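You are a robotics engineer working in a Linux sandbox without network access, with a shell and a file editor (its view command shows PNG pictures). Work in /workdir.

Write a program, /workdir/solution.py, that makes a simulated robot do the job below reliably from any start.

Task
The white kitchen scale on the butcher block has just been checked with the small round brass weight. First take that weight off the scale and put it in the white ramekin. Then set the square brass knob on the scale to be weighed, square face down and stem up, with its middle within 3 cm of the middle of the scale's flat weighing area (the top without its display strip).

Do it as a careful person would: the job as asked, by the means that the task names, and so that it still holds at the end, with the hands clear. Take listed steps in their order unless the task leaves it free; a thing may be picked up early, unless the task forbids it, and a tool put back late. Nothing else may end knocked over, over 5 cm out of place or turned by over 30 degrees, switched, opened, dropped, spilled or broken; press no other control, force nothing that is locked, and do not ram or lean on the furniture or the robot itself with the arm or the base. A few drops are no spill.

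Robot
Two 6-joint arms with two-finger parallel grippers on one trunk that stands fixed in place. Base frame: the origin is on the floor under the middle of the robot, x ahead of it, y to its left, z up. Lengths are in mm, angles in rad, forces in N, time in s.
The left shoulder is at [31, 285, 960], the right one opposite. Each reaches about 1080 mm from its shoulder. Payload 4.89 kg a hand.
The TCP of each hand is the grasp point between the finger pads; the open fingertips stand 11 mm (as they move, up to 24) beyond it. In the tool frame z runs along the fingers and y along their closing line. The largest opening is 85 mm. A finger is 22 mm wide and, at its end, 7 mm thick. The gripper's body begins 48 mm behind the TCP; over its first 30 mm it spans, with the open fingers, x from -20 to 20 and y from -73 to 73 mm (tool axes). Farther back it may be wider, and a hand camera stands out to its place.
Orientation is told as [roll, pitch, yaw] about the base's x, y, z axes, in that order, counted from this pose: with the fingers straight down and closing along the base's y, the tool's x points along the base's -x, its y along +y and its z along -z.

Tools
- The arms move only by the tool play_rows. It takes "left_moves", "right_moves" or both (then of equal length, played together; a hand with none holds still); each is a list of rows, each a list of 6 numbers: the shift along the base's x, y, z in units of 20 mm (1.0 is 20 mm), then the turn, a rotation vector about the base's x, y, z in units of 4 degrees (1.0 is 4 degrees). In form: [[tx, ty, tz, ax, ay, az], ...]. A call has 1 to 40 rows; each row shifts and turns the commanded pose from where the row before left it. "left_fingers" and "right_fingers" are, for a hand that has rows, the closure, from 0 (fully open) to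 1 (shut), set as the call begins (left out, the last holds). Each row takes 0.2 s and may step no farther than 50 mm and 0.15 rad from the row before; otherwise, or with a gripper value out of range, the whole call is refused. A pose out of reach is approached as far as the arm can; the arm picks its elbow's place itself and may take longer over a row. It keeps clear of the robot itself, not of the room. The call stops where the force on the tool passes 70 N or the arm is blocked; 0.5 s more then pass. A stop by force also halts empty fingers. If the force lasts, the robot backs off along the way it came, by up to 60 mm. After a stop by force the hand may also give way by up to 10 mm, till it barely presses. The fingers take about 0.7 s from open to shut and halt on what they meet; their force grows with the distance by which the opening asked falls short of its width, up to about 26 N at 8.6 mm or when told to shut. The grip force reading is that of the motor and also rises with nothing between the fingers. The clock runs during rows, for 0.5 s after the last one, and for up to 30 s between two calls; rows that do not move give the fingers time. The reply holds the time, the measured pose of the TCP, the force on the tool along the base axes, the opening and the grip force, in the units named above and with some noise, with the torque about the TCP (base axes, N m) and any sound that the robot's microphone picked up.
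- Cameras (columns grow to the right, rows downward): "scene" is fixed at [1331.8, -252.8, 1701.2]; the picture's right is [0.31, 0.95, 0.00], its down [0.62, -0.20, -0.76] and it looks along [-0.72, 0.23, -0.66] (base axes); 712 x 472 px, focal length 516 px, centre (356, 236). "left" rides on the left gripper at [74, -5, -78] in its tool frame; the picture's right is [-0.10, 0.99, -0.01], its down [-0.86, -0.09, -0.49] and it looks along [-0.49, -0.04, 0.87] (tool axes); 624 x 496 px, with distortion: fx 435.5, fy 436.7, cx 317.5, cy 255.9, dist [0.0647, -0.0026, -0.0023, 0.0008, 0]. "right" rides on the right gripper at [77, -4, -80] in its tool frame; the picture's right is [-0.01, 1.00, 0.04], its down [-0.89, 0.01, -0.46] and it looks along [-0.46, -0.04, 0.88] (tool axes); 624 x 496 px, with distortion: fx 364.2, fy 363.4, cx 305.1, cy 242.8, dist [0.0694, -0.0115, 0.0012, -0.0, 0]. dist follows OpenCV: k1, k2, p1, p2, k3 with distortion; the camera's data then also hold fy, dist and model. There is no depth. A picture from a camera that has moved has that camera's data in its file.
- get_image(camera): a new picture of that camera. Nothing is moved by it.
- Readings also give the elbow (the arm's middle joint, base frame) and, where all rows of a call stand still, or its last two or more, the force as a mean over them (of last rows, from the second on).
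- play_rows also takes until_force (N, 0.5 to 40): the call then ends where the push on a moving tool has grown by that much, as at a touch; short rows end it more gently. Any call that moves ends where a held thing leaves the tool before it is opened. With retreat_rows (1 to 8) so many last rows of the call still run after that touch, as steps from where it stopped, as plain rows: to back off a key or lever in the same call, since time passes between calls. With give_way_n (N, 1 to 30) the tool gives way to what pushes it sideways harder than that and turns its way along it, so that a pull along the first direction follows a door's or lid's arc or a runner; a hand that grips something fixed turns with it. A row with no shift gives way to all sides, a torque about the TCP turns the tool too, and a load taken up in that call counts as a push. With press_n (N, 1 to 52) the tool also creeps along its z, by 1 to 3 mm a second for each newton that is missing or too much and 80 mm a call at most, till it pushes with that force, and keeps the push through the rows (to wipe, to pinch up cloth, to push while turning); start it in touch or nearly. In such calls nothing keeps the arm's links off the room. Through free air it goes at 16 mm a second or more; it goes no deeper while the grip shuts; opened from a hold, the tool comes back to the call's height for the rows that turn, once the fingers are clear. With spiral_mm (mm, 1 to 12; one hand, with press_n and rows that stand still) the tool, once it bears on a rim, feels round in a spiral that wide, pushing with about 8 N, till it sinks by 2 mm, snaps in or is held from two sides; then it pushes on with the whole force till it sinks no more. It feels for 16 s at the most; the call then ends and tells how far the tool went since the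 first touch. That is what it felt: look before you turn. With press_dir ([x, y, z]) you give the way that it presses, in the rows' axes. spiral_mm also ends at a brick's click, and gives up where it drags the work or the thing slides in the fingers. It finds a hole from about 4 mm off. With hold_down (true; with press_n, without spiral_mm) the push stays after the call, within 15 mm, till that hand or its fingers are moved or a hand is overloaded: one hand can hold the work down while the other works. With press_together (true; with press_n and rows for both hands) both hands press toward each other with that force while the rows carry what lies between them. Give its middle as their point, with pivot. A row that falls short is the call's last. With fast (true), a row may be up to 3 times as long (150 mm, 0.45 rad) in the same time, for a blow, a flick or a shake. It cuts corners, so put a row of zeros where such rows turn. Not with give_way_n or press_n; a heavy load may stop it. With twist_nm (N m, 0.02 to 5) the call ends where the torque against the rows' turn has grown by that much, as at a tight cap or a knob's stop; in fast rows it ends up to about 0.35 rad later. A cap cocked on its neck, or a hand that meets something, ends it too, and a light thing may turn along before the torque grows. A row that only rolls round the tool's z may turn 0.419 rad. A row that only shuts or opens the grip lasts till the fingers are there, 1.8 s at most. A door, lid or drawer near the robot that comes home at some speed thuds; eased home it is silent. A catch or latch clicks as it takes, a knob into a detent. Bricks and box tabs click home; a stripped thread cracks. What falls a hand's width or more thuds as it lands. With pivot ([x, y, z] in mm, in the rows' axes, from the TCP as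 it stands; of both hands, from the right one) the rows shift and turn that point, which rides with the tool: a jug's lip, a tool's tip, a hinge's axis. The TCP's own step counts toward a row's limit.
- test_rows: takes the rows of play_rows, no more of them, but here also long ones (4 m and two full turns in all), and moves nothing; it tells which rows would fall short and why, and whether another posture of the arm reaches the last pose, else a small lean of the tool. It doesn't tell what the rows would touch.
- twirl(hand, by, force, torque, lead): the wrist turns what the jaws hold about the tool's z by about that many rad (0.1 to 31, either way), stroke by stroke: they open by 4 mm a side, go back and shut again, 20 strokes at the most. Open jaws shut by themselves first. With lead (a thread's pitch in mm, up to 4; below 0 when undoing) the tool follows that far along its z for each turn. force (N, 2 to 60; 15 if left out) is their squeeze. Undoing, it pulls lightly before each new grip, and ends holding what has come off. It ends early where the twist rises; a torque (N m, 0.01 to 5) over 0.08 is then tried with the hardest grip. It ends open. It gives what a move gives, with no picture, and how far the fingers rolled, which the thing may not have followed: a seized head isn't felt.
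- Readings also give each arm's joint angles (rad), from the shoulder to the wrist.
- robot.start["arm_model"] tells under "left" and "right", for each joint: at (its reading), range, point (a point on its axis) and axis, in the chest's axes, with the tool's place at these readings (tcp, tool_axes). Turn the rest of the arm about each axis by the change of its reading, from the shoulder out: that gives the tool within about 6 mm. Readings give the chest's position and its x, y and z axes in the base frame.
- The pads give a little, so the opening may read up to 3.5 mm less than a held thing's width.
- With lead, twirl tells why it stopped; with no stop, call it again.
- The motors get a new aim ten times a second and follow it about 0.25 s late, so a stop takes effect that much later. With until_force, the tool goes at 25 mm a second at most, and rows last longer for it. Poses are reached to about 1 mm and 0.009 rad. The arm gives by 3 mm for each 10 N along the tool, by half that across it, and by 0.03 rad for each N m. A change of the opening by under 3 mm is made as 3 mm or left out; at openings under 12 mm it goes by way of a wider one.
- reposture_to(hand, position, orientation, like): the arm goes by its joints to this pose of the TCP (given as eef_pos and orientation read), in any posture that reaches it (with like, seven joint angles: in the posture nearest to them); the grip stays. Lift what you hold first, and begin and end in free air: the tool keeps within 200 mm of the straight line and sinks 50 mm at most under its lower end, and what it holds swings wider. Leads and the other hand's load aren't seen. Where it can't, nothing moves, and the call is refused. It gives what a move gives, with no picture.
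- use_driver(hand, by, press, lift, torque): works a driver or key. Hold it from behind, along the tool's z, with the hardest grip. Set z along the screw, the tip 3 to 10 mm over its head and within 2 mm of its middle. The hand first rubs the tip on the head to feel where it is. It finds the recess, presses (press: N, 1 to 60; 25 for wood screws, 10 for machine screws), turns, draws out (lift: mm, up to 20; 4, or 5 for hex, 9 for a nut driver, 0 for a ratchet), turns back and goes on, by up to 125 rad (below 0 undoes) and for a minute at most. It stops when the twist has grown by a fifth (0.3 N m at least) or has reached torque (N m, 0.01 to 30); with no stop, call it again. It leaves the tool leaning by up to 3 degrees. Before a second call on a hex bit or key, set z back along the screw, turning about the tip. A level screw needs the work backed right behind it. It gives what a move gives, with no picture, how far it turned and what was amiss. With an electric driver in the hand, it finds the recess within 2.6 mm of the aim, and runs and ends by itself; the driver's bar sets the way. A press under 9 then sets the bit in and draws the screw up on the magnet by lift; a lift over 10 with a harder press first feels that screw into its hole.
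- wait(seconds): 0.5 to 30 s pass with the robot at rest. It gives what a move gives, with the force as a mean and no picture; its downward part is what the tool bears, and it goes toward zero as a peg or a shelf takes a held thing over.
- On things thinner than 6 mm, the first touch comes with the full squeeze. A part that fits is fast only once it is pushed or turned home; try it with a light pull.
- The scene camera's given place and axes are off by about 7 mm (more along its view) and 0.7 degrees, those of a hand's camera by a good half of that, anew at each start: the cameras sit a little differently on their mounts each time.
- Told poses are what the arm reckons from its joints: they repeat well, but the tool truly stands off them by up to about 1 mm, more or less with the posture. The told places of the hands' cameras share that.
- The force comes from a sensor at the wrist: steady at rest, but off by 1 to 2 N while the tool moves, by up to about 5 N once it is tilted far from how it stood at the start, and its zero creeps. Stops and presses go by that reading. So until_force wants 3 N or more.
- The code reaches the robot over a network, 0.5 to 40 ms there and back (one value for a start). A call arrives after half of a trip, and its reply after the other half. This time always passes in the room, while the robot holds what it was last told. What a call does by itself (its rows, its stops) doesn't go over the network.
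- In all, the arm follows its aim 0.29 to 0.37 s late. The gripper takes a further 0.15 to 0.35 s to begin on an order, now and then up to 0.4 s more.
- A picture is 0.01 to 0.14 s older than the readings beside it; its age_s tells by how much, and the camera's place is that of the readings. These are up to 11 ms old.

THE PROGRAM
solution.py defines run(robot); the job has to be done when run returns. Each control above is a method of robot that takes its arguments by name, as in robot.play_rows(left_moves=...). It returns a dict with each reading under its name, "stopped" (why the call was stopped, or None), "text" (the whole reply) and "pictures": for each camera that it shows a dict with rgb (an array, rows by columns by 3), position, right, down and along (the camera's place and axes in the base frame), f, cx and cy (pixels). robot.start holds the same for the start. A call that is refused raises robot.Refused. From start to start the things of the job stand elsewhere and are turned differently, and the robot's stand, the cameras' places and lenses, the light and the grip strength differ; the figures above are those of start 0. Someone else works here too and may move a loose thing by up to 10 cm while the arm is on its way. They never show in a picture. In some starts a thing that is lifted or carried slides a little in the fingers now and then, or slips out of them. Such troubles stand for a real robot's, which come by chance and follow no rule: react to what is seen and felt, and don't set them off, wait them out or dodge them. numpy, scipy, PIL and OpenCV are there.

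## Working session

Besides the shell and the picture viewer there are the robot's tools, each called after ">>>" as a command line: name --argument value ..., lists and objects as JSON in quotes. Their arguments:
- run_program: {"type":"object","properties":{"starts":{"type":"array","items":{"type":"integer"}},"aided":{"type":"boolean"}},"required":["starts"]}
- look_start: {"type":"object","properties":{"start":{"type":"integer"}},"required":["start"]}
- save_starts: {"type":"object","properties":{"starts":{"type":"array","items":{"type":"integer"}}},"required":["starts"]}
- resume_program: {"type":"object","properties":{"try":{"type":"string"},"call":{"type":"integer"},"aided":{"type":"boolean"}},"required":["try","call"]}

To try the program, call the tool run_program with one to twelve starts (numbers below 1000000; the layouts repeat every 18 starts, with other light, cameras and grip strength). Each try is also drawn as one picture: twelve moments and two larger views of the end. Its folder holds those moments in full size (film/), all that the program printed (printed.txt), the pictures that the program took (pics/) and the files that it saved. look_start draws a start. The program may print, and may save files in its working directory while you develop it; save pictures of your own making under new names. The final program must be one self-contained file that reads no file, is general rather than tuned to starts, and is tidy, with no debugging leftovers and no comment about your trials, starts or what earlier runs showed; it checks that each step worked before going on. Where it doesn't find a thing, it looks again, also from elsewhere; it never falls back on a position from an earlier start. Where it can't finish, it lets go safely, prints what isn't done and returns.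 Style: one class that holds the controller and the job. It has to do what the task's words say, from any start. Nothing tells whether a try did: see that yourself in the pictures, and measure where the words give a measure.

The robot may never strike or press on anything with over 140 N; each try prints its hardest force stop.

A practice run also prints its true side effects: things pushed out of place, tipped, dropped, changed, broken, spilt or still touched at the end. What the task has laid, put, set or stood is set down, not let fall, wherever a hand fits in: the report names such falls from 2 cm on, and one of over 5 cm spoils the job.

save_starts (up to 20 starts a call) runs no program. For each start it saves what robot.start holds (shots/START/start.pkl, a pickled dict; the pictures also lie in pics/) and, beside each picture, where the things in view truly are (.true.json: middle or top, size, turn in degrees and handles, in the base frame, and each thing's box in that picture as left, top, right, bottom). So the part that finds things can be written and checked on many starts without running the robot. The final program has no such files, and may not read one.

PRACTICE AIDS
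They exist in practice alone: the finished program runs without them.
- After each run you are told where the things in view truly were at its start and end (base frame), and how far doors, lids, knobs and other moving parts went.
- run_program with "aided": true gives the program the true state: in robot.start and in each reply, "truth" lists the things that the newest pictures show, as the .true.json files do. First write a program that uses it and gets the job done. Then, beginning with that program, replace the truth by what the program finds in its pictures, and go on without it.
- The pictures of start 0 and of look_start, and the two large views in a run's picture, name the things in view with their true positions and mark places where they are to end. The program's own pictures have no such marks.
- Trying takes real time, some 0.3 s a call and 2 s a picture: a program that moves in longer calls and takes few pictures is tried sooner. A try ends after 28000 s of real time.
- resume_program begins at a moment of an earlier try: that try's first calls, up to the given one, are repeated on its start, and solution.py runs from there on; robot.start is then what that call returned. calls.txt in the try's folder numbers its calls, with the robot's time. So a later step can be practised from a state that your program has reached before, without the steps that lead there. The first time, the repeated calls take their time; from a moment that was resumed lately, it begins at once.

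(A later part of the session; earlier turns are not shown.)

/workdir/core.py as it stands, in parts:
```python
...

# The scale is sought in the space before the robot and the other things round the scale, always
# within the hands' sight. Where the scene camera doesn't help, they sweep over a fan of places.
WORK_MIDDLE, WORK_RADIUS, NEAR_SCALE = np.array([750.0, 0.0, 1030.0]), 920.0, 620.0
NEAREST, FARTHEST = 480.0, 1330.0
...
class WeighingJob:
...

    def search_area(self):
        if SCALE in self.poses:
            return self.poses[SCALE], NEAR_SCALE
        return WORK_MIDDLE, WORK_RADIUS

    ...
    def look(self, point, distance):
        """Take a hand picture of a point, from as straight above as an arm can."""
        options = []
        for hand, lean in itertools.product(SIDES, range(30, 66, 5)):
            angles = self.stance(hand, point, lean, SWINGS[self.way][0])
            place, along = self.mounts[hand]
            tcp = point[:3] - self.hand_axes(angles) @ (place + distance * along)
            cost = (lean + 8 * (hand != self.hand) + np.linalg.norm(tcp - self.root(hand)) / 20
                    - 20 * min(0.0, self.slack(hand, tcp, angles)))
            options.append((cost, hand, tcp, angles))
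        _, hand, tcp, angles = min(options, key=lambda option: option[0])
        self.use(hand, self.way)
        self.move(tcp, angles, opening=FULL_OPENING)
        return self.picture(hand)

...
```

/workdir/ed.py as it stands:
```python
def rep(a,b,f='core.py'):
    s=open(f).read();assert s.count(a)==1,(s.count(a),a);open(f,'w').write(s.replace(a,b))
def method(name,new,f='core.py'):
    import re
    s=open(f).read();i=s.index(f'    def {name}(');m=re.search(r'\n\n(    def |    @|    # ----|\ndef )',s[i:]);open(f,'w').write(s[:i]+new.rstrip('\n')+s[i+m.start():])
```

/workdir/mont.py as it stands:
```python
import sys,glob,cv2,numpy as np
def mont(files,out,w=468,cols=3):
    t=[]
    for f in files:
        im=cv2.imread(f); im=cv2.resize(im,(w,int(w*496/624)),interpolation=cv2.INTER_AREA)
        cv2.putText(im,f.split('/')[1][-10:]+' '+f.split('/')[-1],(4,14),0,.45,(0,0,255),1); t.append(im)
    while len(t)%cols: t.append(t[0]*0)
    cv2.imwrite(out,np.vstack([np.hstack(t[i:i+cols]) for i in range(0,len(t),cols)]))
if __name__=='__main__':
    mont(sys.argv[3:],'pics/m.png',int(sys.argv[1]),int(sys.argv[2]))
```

```bash
cd /workdir && python - <<'EOF'
from ed import *
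rep('''# The scale is sought in the space before the robot and the other things round the scale, always
# within the hands' sight. Where the scene camera doesn't help, they sweep over a fan of places.
''','''# The scale is sought in the space before the robot, the other things round the scale, and all
# within the arms' range. Where the scene camera doesn't help, a hand looks over a fan of places.
''')
rep('''    def search_area(self):
''','''    def search_area(self):
        """The middle and the radius of the area in which to look for the next thing."""
''')
rep('''        """Take a hand picture of a point, from as straight above as an arm can."""''','''        """Take a hand picture of a point, from as straight above it as an arm can."""''')
EOF
cp core.py solution.py && python -c "import solution" && md5sum solution.py && wc -l solution.py
```

```text
54fa6d663569a613a59ac2bdb688fe10  solution.py
786 solution.py
```

>>> run_program --starts '[540000,540019,540038,540057,540076,540095,540114,540133,540152]'

```text
start 540000: the program ran to its end; ended at 103 s after 49 calls; force stops 0; side effects: none; picture: runs/024_start540000/film.png
truly, at the start (base frame, mm): small brass weight middle [958.0, -25.0, 1062.0], turned -17.0 degrees; ramekin middle [723.0, 90.0, 1058.0], turned 75.0 degrees; square brass knob middle [752.0, -136.0, 1053.0], turned -25.0 degrees; kitchen scale pan top [947.0, -80.0, 1056.0], turned 71.0 degrees
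truly, at the end (base frame, mm): small brass weight middle [730.0, 97.0, 1051.0], turned -5.0 degrees; ramekin middle [723.0, 90.0, 1058.0], turned 74.0 degrees; square brass knob middle [948.0, -81.0, 1071.0], turned -26.0 degrees; kitchen scale pan top [947.0, -80.0, 1056.0], turned 71.0 degrees
truly, parts that move: kitchen scale tare button slides from 0 (shut) to 2 (open) mm: -0 at the start, -0 to -0 on the way, -0 at the end; microwave door turns from 0 (shut) to 88 (open) degrees: 0 at the start, 0 to 0 on the way, 0 at the end; right front burner knob turns from 0 (shut) to 160 (open) degrees: -0 at the start, -0 to -0 on the way, -0 at the end; microwave time dial turns from 0 (shut) to 240 (open) degrees: -0 at the start, -0 to -0 on the way, -0 at the end; microwave stop button slides from 0 (shut) to 2 (open) mm: -0 at the start, -0 to -0 on the way, -0 at the end; microwave start button slides from 0 (shut) to 2 (open) mm: -0 at the start, -0 to -0 on the way, -0 at the end
Done: the weight is in the ramekin and the knob stands on the scale.

start 540019: the program ran to its end; ended at 121 s after 54 calls; force stops 0; side effects: none; picture: runs/024_start540019/film.png
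truly, at the start (base frame, mm): small brass weight middle [850.0, 135.0, 1050.0], turned -67.0 degrees; ramekin middle [704.0, 348.0, 1047.0], turned -16.0 degrees; square brass knob middle [1022.0, -241.0, 1041.0], turned 125.0 degrees; kitchen scale pan top [869.0, 73.0, 1044.0], turned 74.0 degrees
truly, at the end (base frame, mm): small brass weight middle [706.0, 349.0, 1039.0], turned -53.0 degrees; ramekin middle [704.0, 348.0, 1047.0], turned -16.0 degrees; square brass knob middle [869.0, 75.0, 1059.0], turned 146.0 degrees; kitchen scale pan top [869.0, 73.0, 1044.0], turned 74.0 degrees
truly, parts that move: kitchen scale tare button slides from 0 (shut) to 2 (open) mm: -0 at the start, -0 to -0 on the way, -0 at the end; microwave door turns from 0 (shut) to 88 (open) degrees: 0 at the start, 0 to 0 on the way, 0 at the end; right front burner knob turns from 0 (shut) to 160 (open) degrees: -0 at the start, -0 to -0 on the way, -0 at the end; right rear burner knob turns from 0 (shut) to 160 (open) degrees: -0 at the start, -0 to -0 on the way, -0 at the end; middle burner knob turns from 0 (shut) to 160 (open) degrees: -0 at the start, -0 to -0 on the way, -0 at the end
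Done: the weight is in the ramekin and the knob stands on the scale.

start 540038: the program ran to its end; ended at 117 s after 52 calls; force stops 0; side effects: none; picture: runs/024_start540038/film.png
truly, at the start (base frame, mm): small brass weight middle [805.0, -35.0, 1059.0], turned 100.0 degrees; ramekin middle [883.0, 311.0, 1055.0], turned 80.0 degrees; square brass knob middle [671.0, -391.0, 1050.0], turned 81.0 degrees; kitchen scale pan top [819.0, -92.0, 1053.0], turned 101.0 degrees; microwave door middle [624.0, -176.0, 868.0], turned to 0.0 degrees (shut 0.0, open 88.0)
truly, at the end (base frame, mm): small brass weight middle [887.0, 310.0, 1048.0], turned 126.0 degrees; ramekin middle [883.0, 311.0, 1055.0], turned 80.0 degrees; square brass knob middle [819.0, -92.0, 1068.0], turned 102.0 degrees; kitchen scale pan top [819.0, -92.0, 1053.0], turned 101.0 degrees; right front burner knob middle [602.0, 447.0, 881.0], turned to -0.0 degrees (shut 0.0, open 160.0)
truly, parts that move: microwave door turns from 0 (shut) to 88 (open) degrees: 0 at the start, 0 to 0 on the way, 0 at the end; right front burner knob turns from 0 (shut) to 160 (open) degrees: -0 at the start, -0 to -0 on the way, -0 at the end; microwave time dial turns from 0 (shut) to 240 (open) degrees: -0 at the start, -0 to -0 on the way, -0 at the end; kitchen scale tare button slides from 0 (shut) to 2 (open) mm: -0 at the start, -0 to -0 on the way, -0 at the end; right rear burner knob turns from 0 (shut) to 160 (open) degrees: -0 at the start, -0 to -0 on the way, -0 at the end; middle burner knob turns from 0 (shut) to 160 (open) degrees: -0 at the start, -0 to -0 on the way, -0 at the end
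Done: the weight is in the ramekin and the knob stands on the scale.

start 540057: the program ran to its end; ended at 140 s after 67 calls; force stops 0; side effects: none; picture: runs/024_start540057/film.png
truly, at the start (base frame, mm): small brass weight middle [790.0, -9.0, 1058.0], turned -66.0 degrees; ramekin middle [942.0, 333.0, 1055.0], turned -149.0 degrees; square brass knob middle [752.0, -259.0, 1049.0], turned -113.0 degrees; kitchen scale pan top [847.0, 23.0, 1053.0], turned 89.0 degrees
truly, at the end (base frame, mm): small brass weight middle [946.0, 332.0, 1047.0], turned -41.0 degrees; ramekin middle [942.0, 333.0, 1055.0], turned -149.0 degrees; square brass knob middle [847.0, 22.0, 1067.0], turned -91.0 degrees; kitchen scale pan top [847.0, 23.0, 1053.0], turned 89.0 degrees
truly, parts that move: kitchen scale tare button slides from 0 (shut) to 2 (open) mm: -0 at the start, -0 to -0 on the way, -0 at the end; microwave door turns from 0 (shut) to 88 (open) degrees: 0 at the start, 0 to 0 on the way, 0 at the end
The knob slipped from the fingers.
Done: the weight is in the ramekin and the knob stands on the scale.

start 540076: the program ran to its end; ended at 118 s after 54 calls; force stops 0; side effects: none; picture: runs/024_start540076/film.png
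truly, at the start (base frame, mm): small brass weight middle [683.0, -83.0, 1059.0], turned -1.0 degrees; ramekin middle [709.0, 276.0, 1056.0], turned 86.0 degrees; square brass knob middle [679.0, -418.0, 1050.0], turned 24.0 degrees; kitchen scale pan top [755.0, -65.0, 1053.0], turned 71.0 degrees
truly, at the end (base frame, mm): small brass weight middle [712.0, 276.0, 1048.0], turned 26.0 degrees; ramekin middle [709.0, 276.0, 1056.0], turned 86.0 degrees; square brass knob middle [757.0, -64.0, 1068.0], turned 50.0 degrees; kitchen scale pan top [755.0, -65.0, 1053.0], turned 71.0 degrees; hex nut middle [761.0, -367.0, 1039.0], turned 34.0 degrees; right front burner knob middle [613.0, 458.0, 881.0], turned to -0.0 degrees (shut 0.0, open 160.0)
truly, parts that move: right front burner knob turns from 0 (shut) to 160 (open) degrees: -0 at the start, -0 to -0 on the way, -0 at the end; microwave time dial turns from 0 (shut) to 240 (open) degrees: -0 at the start, -0 to -0 on the way, -0 at the end; kitchen scale tare button slides from 0 (shut) to 2 (open) mm: -0 at the start, -0 to -0 on the way, -0 at the end; microwave door turns from 0 (shut) to 88 (open) degrees: 0 at the start, 0 to 0 on the way, 0 at the end; right rear burner knob turns from 0 (shut) to 160 (open) degrees: -0 at the start, -0 to -0 on the way, -0 at the end; middle burner knob turns from 0 (shut) to 160 (open) degrees: -0 at the start, -0 to -0 on the way, -0 at the end
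Done: the weight is in the ramekin and the knob stands on the scale.

start 540095: the program ran to its end; ended at 96 s after 47 calls; force stops 0; side effects: none; picture: runs/024_start540095/film.png
truly, at the start (base frame, mm): small brass weight middle [602.0, -648.0, 1043.0], turned 178.0 degrees; ramekin middle [783.0, -591.0, 1040.0], turned -78.0 degrees; square brass knob middle [500.0, -846.0, 1034.0], turned -153.0 degrees; kitchen scale pan top [589.0, -683.0, 1038.0], turned 29.0 degrees
truly, at the end (base frame, mm): small brass weight middle [782.0, -591.0, 1032.0], turned -172.0 degrees; ramekin middle [783.0, -591.0, 1040.0], turned -78.0 degrees; square brass knob middle [589.0, -684.0, 1052.0], turned -135.0 degrees; kitchen scale pan top [589.0, -683.0, 1038.0], turned 29.0 degrees; kitchen scale middle [598.0, -698.0, 1029.0], turned 29.0 degrees; microwave door middle [392.0, -526.0, 853.0], turned to 0.0 degrees (shut 0.0, open 88.0)
truly, parts that move: microwave door turns from 0 (shut) to 88 (open) degrees: 0 at the start, 0 to 0 on the way, 0 at the end; kitchen scale tare button slides from 0 (shut) to 2 (open) mm: -0 at the start, -0 to -0 on the way, -0 at the end
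Done: the weight is in the ramekin and the knob stands on the scale.

start 540114: the program ran to its end; ended at 98 s after 47 calls; force stops 0; side effects: none; picture: runs/024_start540114/film.png
truly, at the start (base frame, mm): small brass weight middle [902.0, 177.0, 1047.0], turned -106.0 degrees; ramekin middle [791.0, 415.0, 1044.0], turned 169.0 degrees; square brass knob middle [920.0, -48.0, 1038.0], turned -40.0 degrees; kitchen scale pan top [916.0, 213.0, 1042.0], turned 81.0 degrees
truly, at the end (base frame, mm): small brass weight middle [794.0, 414.0, 1036.0], turned -90.0 degrees; ramekin middle [791.0, 415.0, 1044.0], turned 169.0 degrees; square brass knob middle [916.0, 213.0, 1056.0], turned -25.0 degrees; kitchen scale pan top [916.0, 213.0, 1042.0], turned 81.0 degrees
truly, parts that move: kitchen scale tare button slides from 0 (shut) to 2 (open) mm: -0 at the start, -0 to -0 on the way, -0 at the end; middle burner knob turns from 0 (shut) to 160 (open) degrees: -0 at the start, -0 to -0 on the way, -0 at the end; right front burner knob turns from 0 (shut) to 160 (open) degrees: -0 at the start, -0 to -0 on the way, -0 at the end; right rear burner knob turns from 0 (shut) to 160 (open) degrees: -0 at the start, -0 to -0 on the way, -0 at the end; microwave door turns from 0 (shut) to 88 (open) degrees: 0 at the start, 0 to 0 on the way, 0 at the end; microwave time dial turns from 0 (shut) to 240 (open) degrees: -0 at the start, -0 to -0 on the way, -0 at the end; microwave stop button slides from 0 (shut) to 2 (open) mm: -0 at the start, -0 to -0 on the way, -0 at the end; microwave start button slides from 0 (shut) to 2 (open) mm: -0 at the start, -0 to -0 on the way, -0 at the end
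Done: the weight is in the ramekin and the knob stands on the scale.

start 540133: the program ran to its end; ended at 138 s after 64 calls; force stops 0; side effects: none; picture: runs/024_start540133/film.png
truly, at the start (base frame, mm): small brass weight middle [873.0, -22.0, 1048.0], turned 90.0 degrees; ramekin middle [717.0, 189.0, 1045.0], turned 90.0 degrees; square brass knob middle [938.0, -192.0, 1039.0], turned 18.0 degrees; kitchen scale pan top [795.0, 30.0, 1042.0], turned 95.0 degrees
truly, at the end (base frame, mm): small brass weight middle [722.0, 195.0, 1037.0], turned 94.0 degrees; ramekin middle [717.0, 189.0, 1045.0], turned 90.0 degrees; square brass knob middle [796.0, 31.0, 1057.0], turned 35.0 degrees; kitchen scale pan top [795.0, 30.0, 1042.0], turned 95.0 degrees
truly, parts that move: kitchen scale tare button slides from 0 (shut) to 2 (open) mm: -0 at the start, -0 to -0 on the way, -0 at the end; microwave door turns from 0 (shut) to 88 (open) degrees: 0 at the start, 0 to 0 on the way, 0 at the end
Done: the weight is in the ramekin and the knob stands on the scale.

start 540152: the program ran to its end; ended at 138 s after 68 calls; force stops 0; side effects: none; picture: runs/024_start540152/film.png
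truly, at the start (base frame, mm): small brass weight middle [781.0, 100.0, 1053.0], turned -18.0 degrees; ramekin middle [964.0, 285.0, 1050.0], turned 174.0 degrees; square brass knob middle [764.0, -232.0, 1044.0], turned 71.0 degrees; kitchen scale pan top [823.0, 64.0, 1048.0], turned 81.0 degrees
truly, at the end (base frame, mm): small brass weight middle [967.0, 281.0, 1042.0], turned -3.0 degrees; ramekin middle [964.0, 284.0, 1050.0], turned 174.0 degrees; square brass knob middle [823.0, 63.0, 1062.0], turned 95.0 degrees; kitchen scale pan top [823.0, 64.0, 1048.0], turned 81.0 degrees
truly, parts that move: kitchen scale tare button slides from 0 (shut) to 2 (open) mm: -0 at the start, -0 to -0 on the way, -0 at the end; microwave door turns from 0 (shut) to 88 (open) degrees: 0 at the start, 0 to 0 on the way, 0 at the end
The knob slipped from the fingers.
Done: the weight is in the ramekin and the knob stands on the scale.
```

>>> run_program --starts '[540171,540190,540209,540228,540247,540266,540285,540304,540323]'

```text
start 540171: the program ran to its end; ended at 123 s after 66 calls; force stops 0; side effects: none; picture: runs/025_start540171/film.png
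truly, at the start (base frame, mm): small brass weight middle [843.0, 323.0, 1062.0], turned 160.0 degrees; ramekin middle [831.0, 456.0, 1059.0], turned 147.0 degrees; square brass knob middle [606.0, 201.0, 1053.0], turned 153.0 degrees; kitchen scale pan top [824.0, 287.0, 1056.0], turned 79.0 degrees
truly, at the end (base frame, mm): small brass weight middle [781.0, 450.0, 1051.0], turned 169.0 degrees; ramekin middle [779.0, 449.0, 1059.0], turned 147.0 degrees; square brass knob middle [825.0, 288.0, 1071.0], turned 165.0 degrees; kitchen scale pan top [824.0, 287.0, 1056.0], turned 79.0 degrees; right front burner knob middle [475.0, 629.0, 884.0], turned to -0.0 degrees (shut 0.0, open 160.0)
truly, parts that move: right front burner knob turns from 0 (shut) to 160 (open) degrees: -0 at the start, -0 to -0 on the way, -0 at the end; kitchen scale tare button slides from 0 (shut) to 2 (open) mm: -0 at the start, -0 to -0 on the way, -0 at the end; microwave door turns from 0 (shut) to 88 (open) degrees: 0 at the start, 0 to 0 on the way, 0 at the end; microwave time dial turns from 0 (shut) to 240 (open) degrees: -0 at the start, -0 to -0 on the way, -0 at the end
Done: the weight is in the ramekin and the knob stands on the scale.

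start 540190: the program ran to its end; ended at 98 s after 47 calls; force stops 0; side effects: none; picture: runs/025_start540190/film.png
truly, at the start (base frame, mm): small brass weight middle [808.0, -212.0, 1051.0], turned 84.0 degrees; ramekin middle [636.0, -145.0, 1048.0], turned -108.0 degrees; square brass knob middle [983.0, -471.0, 1042.0], turned -35.0 degrees; kitchen scale pan top [853.0, -260.0, 1045.0], turned 86.0 degrees
truly, at the end (base frame, mm): small brass weight middle [637.0, -146.0, 1040.0], turned 93.0 degrees; ramekin middle [636.0, -145.0, 1048.0], turned -108.0 degrees; square brass knob middle [854.0, -260.0, 1060.0], turned -20.0 degrees; kitchen scale pan top [853.0, -260.0, 1045.0], turned 86.0 degrees; microwave time dial middle [576.0, -392.0, 869.0], turned to -0.0 degrees (shut 0.0, open 240.0); right front burner knob middle [593.0, 446.0, 873.0], turned to -0.0 degrees (shut 0.0, open 160.0)
truly, parts that move: right front burner knob turns from 0 (shut) to 160 (open) degrees: -0 at the start, -0 to -0 on the way, -0 at the end; microwave time dial turns from 0 (shut) to 240 (open) degrees: -0 at the start, -0 to -0 on the way, -0 at the end; kitchen scale tare button slides from 0 (shut) to 2 (open) mm: -0 at the start, -0 to -0 on the way, -0 at the end; microwave door turns from 0 (shut) to 88 (open) degrees: 0 at the start, 0 to 0 on the way, 0 at the end; microwave stop button slides from 0 (shut) to 2 (open) mm: -0 at the start, -0 to -0 on the way, -0 at the end; microwave start button slides from 0 (shut) to 2 (open) mm: -0 at the start, -0 to -0 on the way, -0 at the end
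Done: the weight is in the ramekin and the knob stands on the scale.

start 540209: the program ran to its end; ended at 106 s after 51 calls; force stops 0; side effects: none; picture: runs/025_start540209/film.png
truly, at the start (base frame, mm): small brass weight middle [859.0, -135.0, 1047.0], turned -4.0 degrees; ramekin middle [642.0, -13.0, 1044.0], turned 14.0 degrees; square brass knob middle [633.0, -363.0, 1038.0], turned -120.0 degrees; kitchen scale pan top [850.0, -202.0, 1042.0], turned 86.0 degrees
truly, at the end (base frame, mm): small brass weight middle [641.0, -11.0, 1036.0], turned 11.0 degrees; ramekin middle [642.0, -13.0, 1044.0], turned 14.0 degrees; square brass knob middle [850.0, -202.0, 1056.0], turned -110.0 degrees; kitchen scale pan top [850.0, -202.0, 1042.0], turned 86.0 degrees
truly, parts that move: kitchen scale tare button slides from 0 (shut) to 2 (open) mm: -0 at the start, -0 to -0 on the way, -0 at the end; microwave time dial turns from 0 (shut) to 240 (open) degrees: -0 at the start, -0 to -0 on the way, -0 at the end; microwave door turns from 0 (shut) to 88 (open) degrees: 0 at the start, 0 to 0 on the way, 0 at the end; microwave stop button slides from 0 (shut) to 2 (open) mm: -0 at the start, -0 to -0 on the way, -0 at the end; microwave start button slides from 0 (shut) to 2 (open) mm: -0 at the start, -0 to -0 on the way, -0 at the end
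Done: the weight is in the ramekin and the knob stands on the scale.

start 540228: the program ran to its end; ended at 108 s after 48 calls; force stops 0; side effects: none; picture: runs/025_start540228/film.png
truly, at the start (base frame, mm): small brass weight middle [773.0, 58.0, 1053.0], turned 56.0 degrees; ramekin middle [827.0, 201.0, 1050.0], turned -162.0 degrees; square brass knob middle [790.0, -188.0, 1044.0], turned 89.0 degrees; kitchen scale pan top [776.0, -11.0, 1047.0], turned 83.0 degrees; microwave time dial middle [594.0, -307.0, 872.0], turned to -0.0 degrees (shut 0.0, open 240.0)
truly, at the end (base frame, mm): small brass weight middle [827.0, 202.0, 1042.0], turned 67.0 degrees; ramekin middle [827.0, 201.0, 1050.0], turned -162.0 degrees; square brass knob middle [779.0, -10.0, 1062.0], turned 101.0 degrees; kitchen scale pan top [776.0, -11.0, 1047.0], turned 83.0 degrees
truly, parts that move: microwave time dial turns from 0 (shut) to 240 (open) degrees: -0 at the start, -0 to -0 on the way, -0 at the end; kitchen scale tare button slides from 0 (shut) to 2 (open) mm: -0 at the start, -0 to -0 on the way, -0 at the end; microwave door turns from 0 (shut) to 88 (open) degrees: 0 at the start, 0 to 0 on the way, 0 at the end
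Done: the weight is in the ramekin and the knob stands on the scale.

start 540247: the program ran to its end; ended at 116 s after 54 calls; force stops 0; side effects: none; picture: runs/025_start540247/film.png
truly, at the start (base frame, mm): small brass weight middle [948.0, -11.0, 1049.0], turned 58.0 degrees; ramekin middle [739.0, 345.0, 1046.0], turned -137.0 degrees; square brass knob middle [839.0, -177.0, 1040.0], turned 73.0 degrees; kitchen scale pan top [854.0, -42.0, 1044.0], turned 71.0 degrees
truly, at the end (base frame, mm): small brass weight middle [748.0, 342.0, 1038.0], turned 77.0 degrees; ramekin middle [739.0, 345.0, 1046.0], turned -137.0 degrees; square brass knob middle [855.0, -41.0, 1058.0], turned 78.0 degrees; kitchen scale pan top [854.0, -42.0, 1044.0], turned 71.0 degrees
truly, parts that move: kitchen scale tare button slides from 0 (shut) to 2 (open) mm: -0 at the start, -0 to -0 on the way, -0 at the end; microwave door turns from 0 (shut) to 88 (open) degrees: 0 at the start, 0 to 0 on the way, 0 at the end; right front burner knob turns from 0 (shut) to 160 (open) degrees: -0 at the start, -0 to -0 on the way, -0 at the end; right rear burner knob turns from 0 (shut) to 160 (open) degrees: -0 at the start, -0 to -0 on the way, -0 at the end; middle burner knob turns from 0 (shut) to 160 (open) degrees: -0 at the start, -0 to -0 on the way, -0 at the end
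Done: the weight is in the ramekin and the knob stands on the scale.

start 540266: the program ran to its end; ended at 120 s after 52 calls; force stops 0; side effects: none; picture: runs/025_start540266/film.png
truly, at the start (base frame, mm): small brass weight middle [890.0, 47.0, 1057.0], turned 16.0 degrees; ramekin middle [946.0, 327.0, 1054.0], turned -98.0 degrees; square brass knob middle [678.0, -362.0, 1048.0], turned -2.0 degrees; kitchen scale pan top [895.0, -6.0, 1051.0], turned 84.0 degrees
truly, at the end (base frame, mm): small brass weight middle [950.0, 326.0, 1046.0], turned 35.0 degrees; ramekin middle [946.0, 327.0, 1054.0], turned -98.0 degrees; square brass knob middle [893.0, -5.0, 1066.0], turned 22.0 degrees; kitchen scale pan top [895.0, -6.0, 1051.0], turned 84.0 degrees
truly, parts that move: right front burner knob turns from 0 (shut) to 160 (open) degrees: -0 at the start, -0 to -0 on the way, -0 at the end; kitchen scale tare button slides from 0 (shut) to 2 (open) mm: -0 at the start, -0 to -0 on the way, -0 at the end
Done: the weight is in the ramekin and the knob stands on the scale.

start 540285: the program ran to its end; ended at 98 s after 49 calls; force stops 0; side effects: none; picture: runs/025_start540285/film.png
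truly, at the start (base frame, mm): small brass weight middle [831.0, 63.0, 1047.0], turned -23.0 degrees; ramekin middle [946.0, 297.0, 1044.0], turned 58.0 degrees; square brass knob middle [810.0, -63.0, 1038.0], turned 74.0 degrees; kitchen scale pan top [895.0, 116.0, 1042.0], turned 96.0 degrees
truly, at the end (base frame, mm): small brass weight middle [948.0, 298.0, 1036.0], turned -7.0 degrees; ramekin middle [946.0, 297.0, 1044.0], turned 58.0 degrees; square brass knob middle [895.0, 118.0, 1056.0], turned 87.0 degrees; kitchen scale pan top [895.0, 116.0, 1042.0], turned 96.0 degrees
truly, parts that move: kitchen scale tare button slides from 0 (shut) to 2 (open) mm: -0 at the start, -0 to -0 on the way, -0 at the end; microwave door turns from 0 (shut) to 88 (open) degrees: 0 at the start, 0 to 0 on the way, 0 at the end; right front burner knob turns from 0 (shut) to 160 (open) degrees: -0 at the start, -0 to -0 on the way, -0 at the end; microwave time dial turns from 0 (shut) to 240 (open) degrees: -0 at the start, -0 to -0 on the way, -0 at the end; microwave stop button slides from 0 (shut) to 2 (open) mm: -0 at the start, -0 to -0 on the way, -0 at the end
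Done: the weight is in the ramekin and the knob stands on the scale.

start 540304: the program ran to its end; ended at 167 s after 80 calls; force stops 0; side effects: none; picture: runs/025_start540304/film.png
truly, at the start (base frame, mm): small brass weight middle [825.0, -55.0, 1050.0], turned 69.0 degrees; ramekin middle [1011.0, 212.0, 1047.0], turned -121.0 degrees; square brass knob middle [809.0, -399.0, 1041.0], turned -62.0 degrees; kitchen scale pan top [872.0, -30.0, 1044.0], turned 97.0 degrees
truly, at the end (base frame, mm): small brass weight middle [1019.0, 209.0, 1039.0], turned 88.0 degrees; ramekin middle [1011.0, 212.0, 1047.0], turned -121.0 degrees; square brass knob middle [872.0, -28.0, 1059.0], turned -37.0 degrees; kitchen scale pan top [872.0, -30.0, 1044.0], turned 97.0 degrees
truly, parts that move: microwave time dial turns from 0 (shut) to 240 (open) degrees: -0 at the start, -0 to -0 on the way, -0 at the end; kitchen scale tare button slides from 0 (shut) to 2 (open) mm: -0 at the start, -0 to -0 on the way, -0 at the end; microwave door turns from 0 (shut) to 88 (open) degrees: 0 at the start, 0 to 0 on the way, 0 at the end
The knob slipped from the fingers.
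The knob slipped from the fingers.
Done: the weight is in the ramekin and the knob stands on the scale.

start 540323: the program ran to its end; ended at 114 s after 50 calls; force stops 0; side effects: none; picture: runs/025_start540323/film.png
truly, at the start (base frame, mm): small brass weight middle [866.0, -55.0, 1061.0], turned -23.0 degrees; ramekin middle [903.0, 93.0, 1057.0], turned 139.0 degrees; square brass knob middle [796.0, -241.0, 1052.0], turned -137.0 degrees; kitchen scale pan top [875.0, -107.0, 1055.0], turned 91.0 degrees
truly, at the end (base frame, mm): small brass weight middle [909.0, 90.0, 1050.0], turned -14.0 degrees; ramekin middle [903.0, 93.0, 1057.0], turned 139.0 degrees; square brass knob middle [874.0, -108.0, 1070.0], turned -130.0 degrees; kitchen scale pan top [875.0, -107.0, 1055.0], turned 91.0 degrees
truly, parts that move: right front burner knob turns from 0 (shut) to 160 (open) degrees: -0 at the start, -0 to -0 on the way, -0 at the end; kitchen scale tare button slides from 0 (shut) to 2 (open) mm: -0 at the start, -0 to -0 on the way, -0 at the end
Done: the weight is in the ramekin and the knob stands on the scale.
```

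```bash
cd /workdir && ls runs/025_start540171/pics | grep png | tr '\n' ' '; echo; cut -c1-170 runs/025_start540171/calls.txt | sed -n 1,40p; python mont.py 320 4 $(ls runs/025_start540171/pics/*.png | grep -v "/000_" | sed -n 2,13p) && cp pics/m.png pics/ram.png
```

```text
000_left.png 000_right.png 000_scene.png 005_scene.png 008_left.png 010_left.png 013_left.png 019_left.png 024_left.png 034_left.png 036_left.png 043_left.png 048_left.png 055_left.png 058_left.png 061_left.png 063_left.png 068_left.png 073_left.png 080_left.png 083_left.png 
1 5.8 s play_rows
2 11.6 s play_rows
3 11.6 s get_image
4 24.1 s play_rows
5 24.1 s get_image
6 28.0 s play_rows
7 28.0 s get_image
8 30.3 s play_rows
9 30.3 s get_image
10 32.2 s play_rows
11 34.2 s play_rows
12 37.4 s play_rows
13 38.4 s play_rows
14 38.4 s get_image
15 40.1 s play_rows
16 41.8 s play_rows
17 44.0 s play_rows
18 44.0 s get_image
19 45.0 s play_rows
20 47.2 s play_rows
21 49.0 s play_rows
22 51.8 s play_rows
23 53.8 s play_rows
24 55.4 s play_rows
25 57.2 s play_rows
26 57.2 s get_image
27 59.5 s play_rows
28 59.5 s get_image
29 61.5 s play_rows
30 63.5 s play_rows
31 66.7 s play_rows
32 67.7 s play_rows
33 67.7 s get_image
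34 69.5 s play_rows
35 71.1 s play_rows
36 73.5 s play_rows
37 73.5 s get_image
38 75.7 s play_rows
39 78.5 s play_rows
40 80.5 s play_rows
```

View /workdir/pics/ram.png

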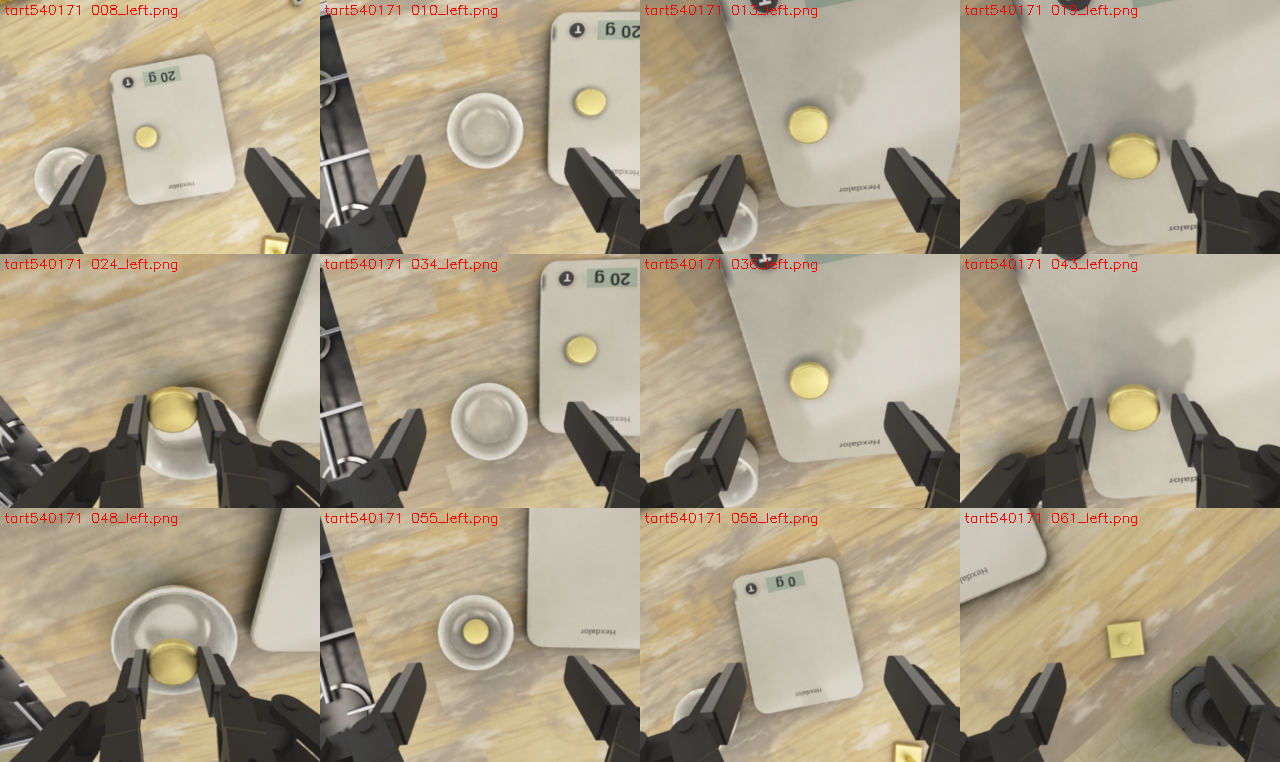

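```bash
cd /workdir && python - <<'EOF'
import glob,cv2,numpy as np
t=[]
for d in sorted(glob.glob('runs/02[45]_*')):
    f=sorted(glob.glob(d+'/pics/*.png'))[-2];im=cv2.resize(cv2.imread(f)[58:438,122:502],(240,240),interpolation=cv2.INTER_AREA)
    cv2.putText(im,d[-6:],(3,14),0,.5,(0,0,255),1);t.append(im)
cv2.imwrite('pics/ends.png',np.vstack([np.hstack(t[i:i+6]) for i in (0,6,12)]))
EOF
md5sum solution.py
```

```text
54fa6d663569a613a59ac2bdb688fe10  solution.py
```

View /workdir/pics/ends.png

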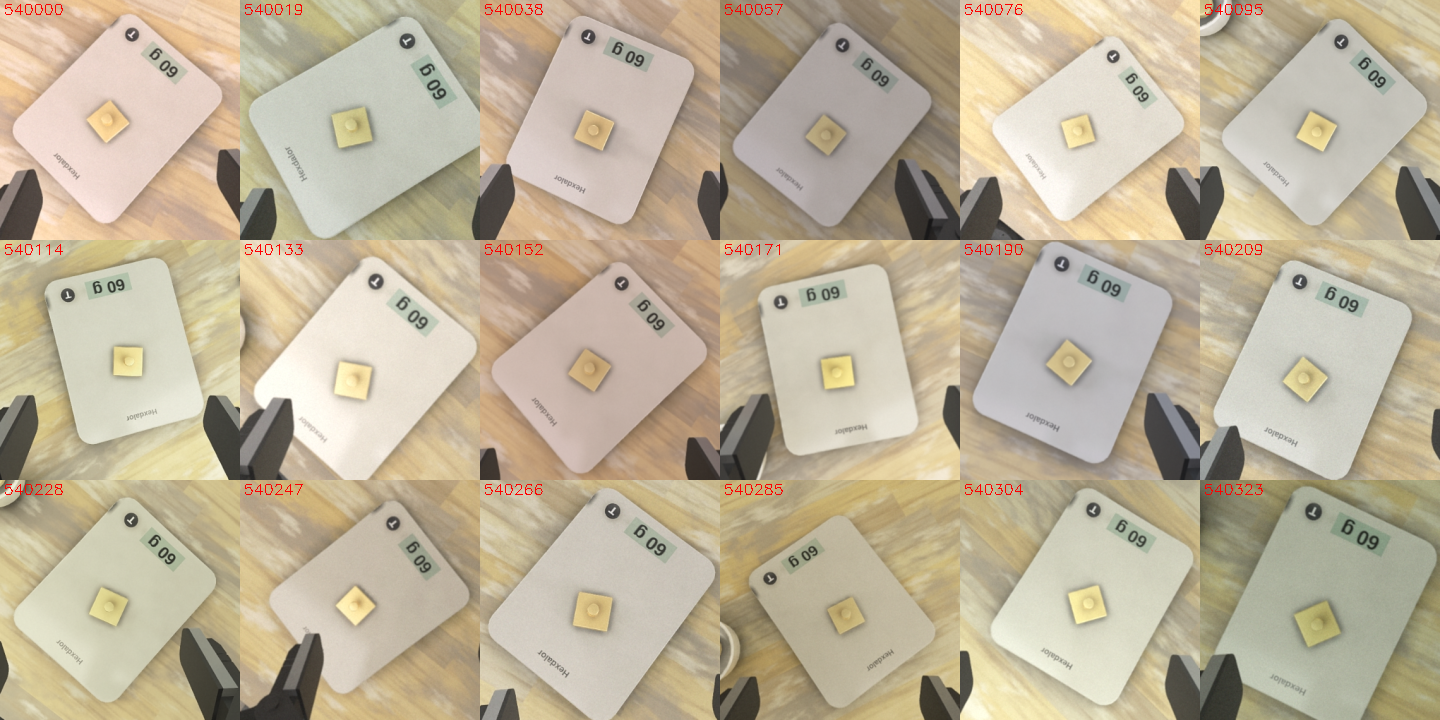

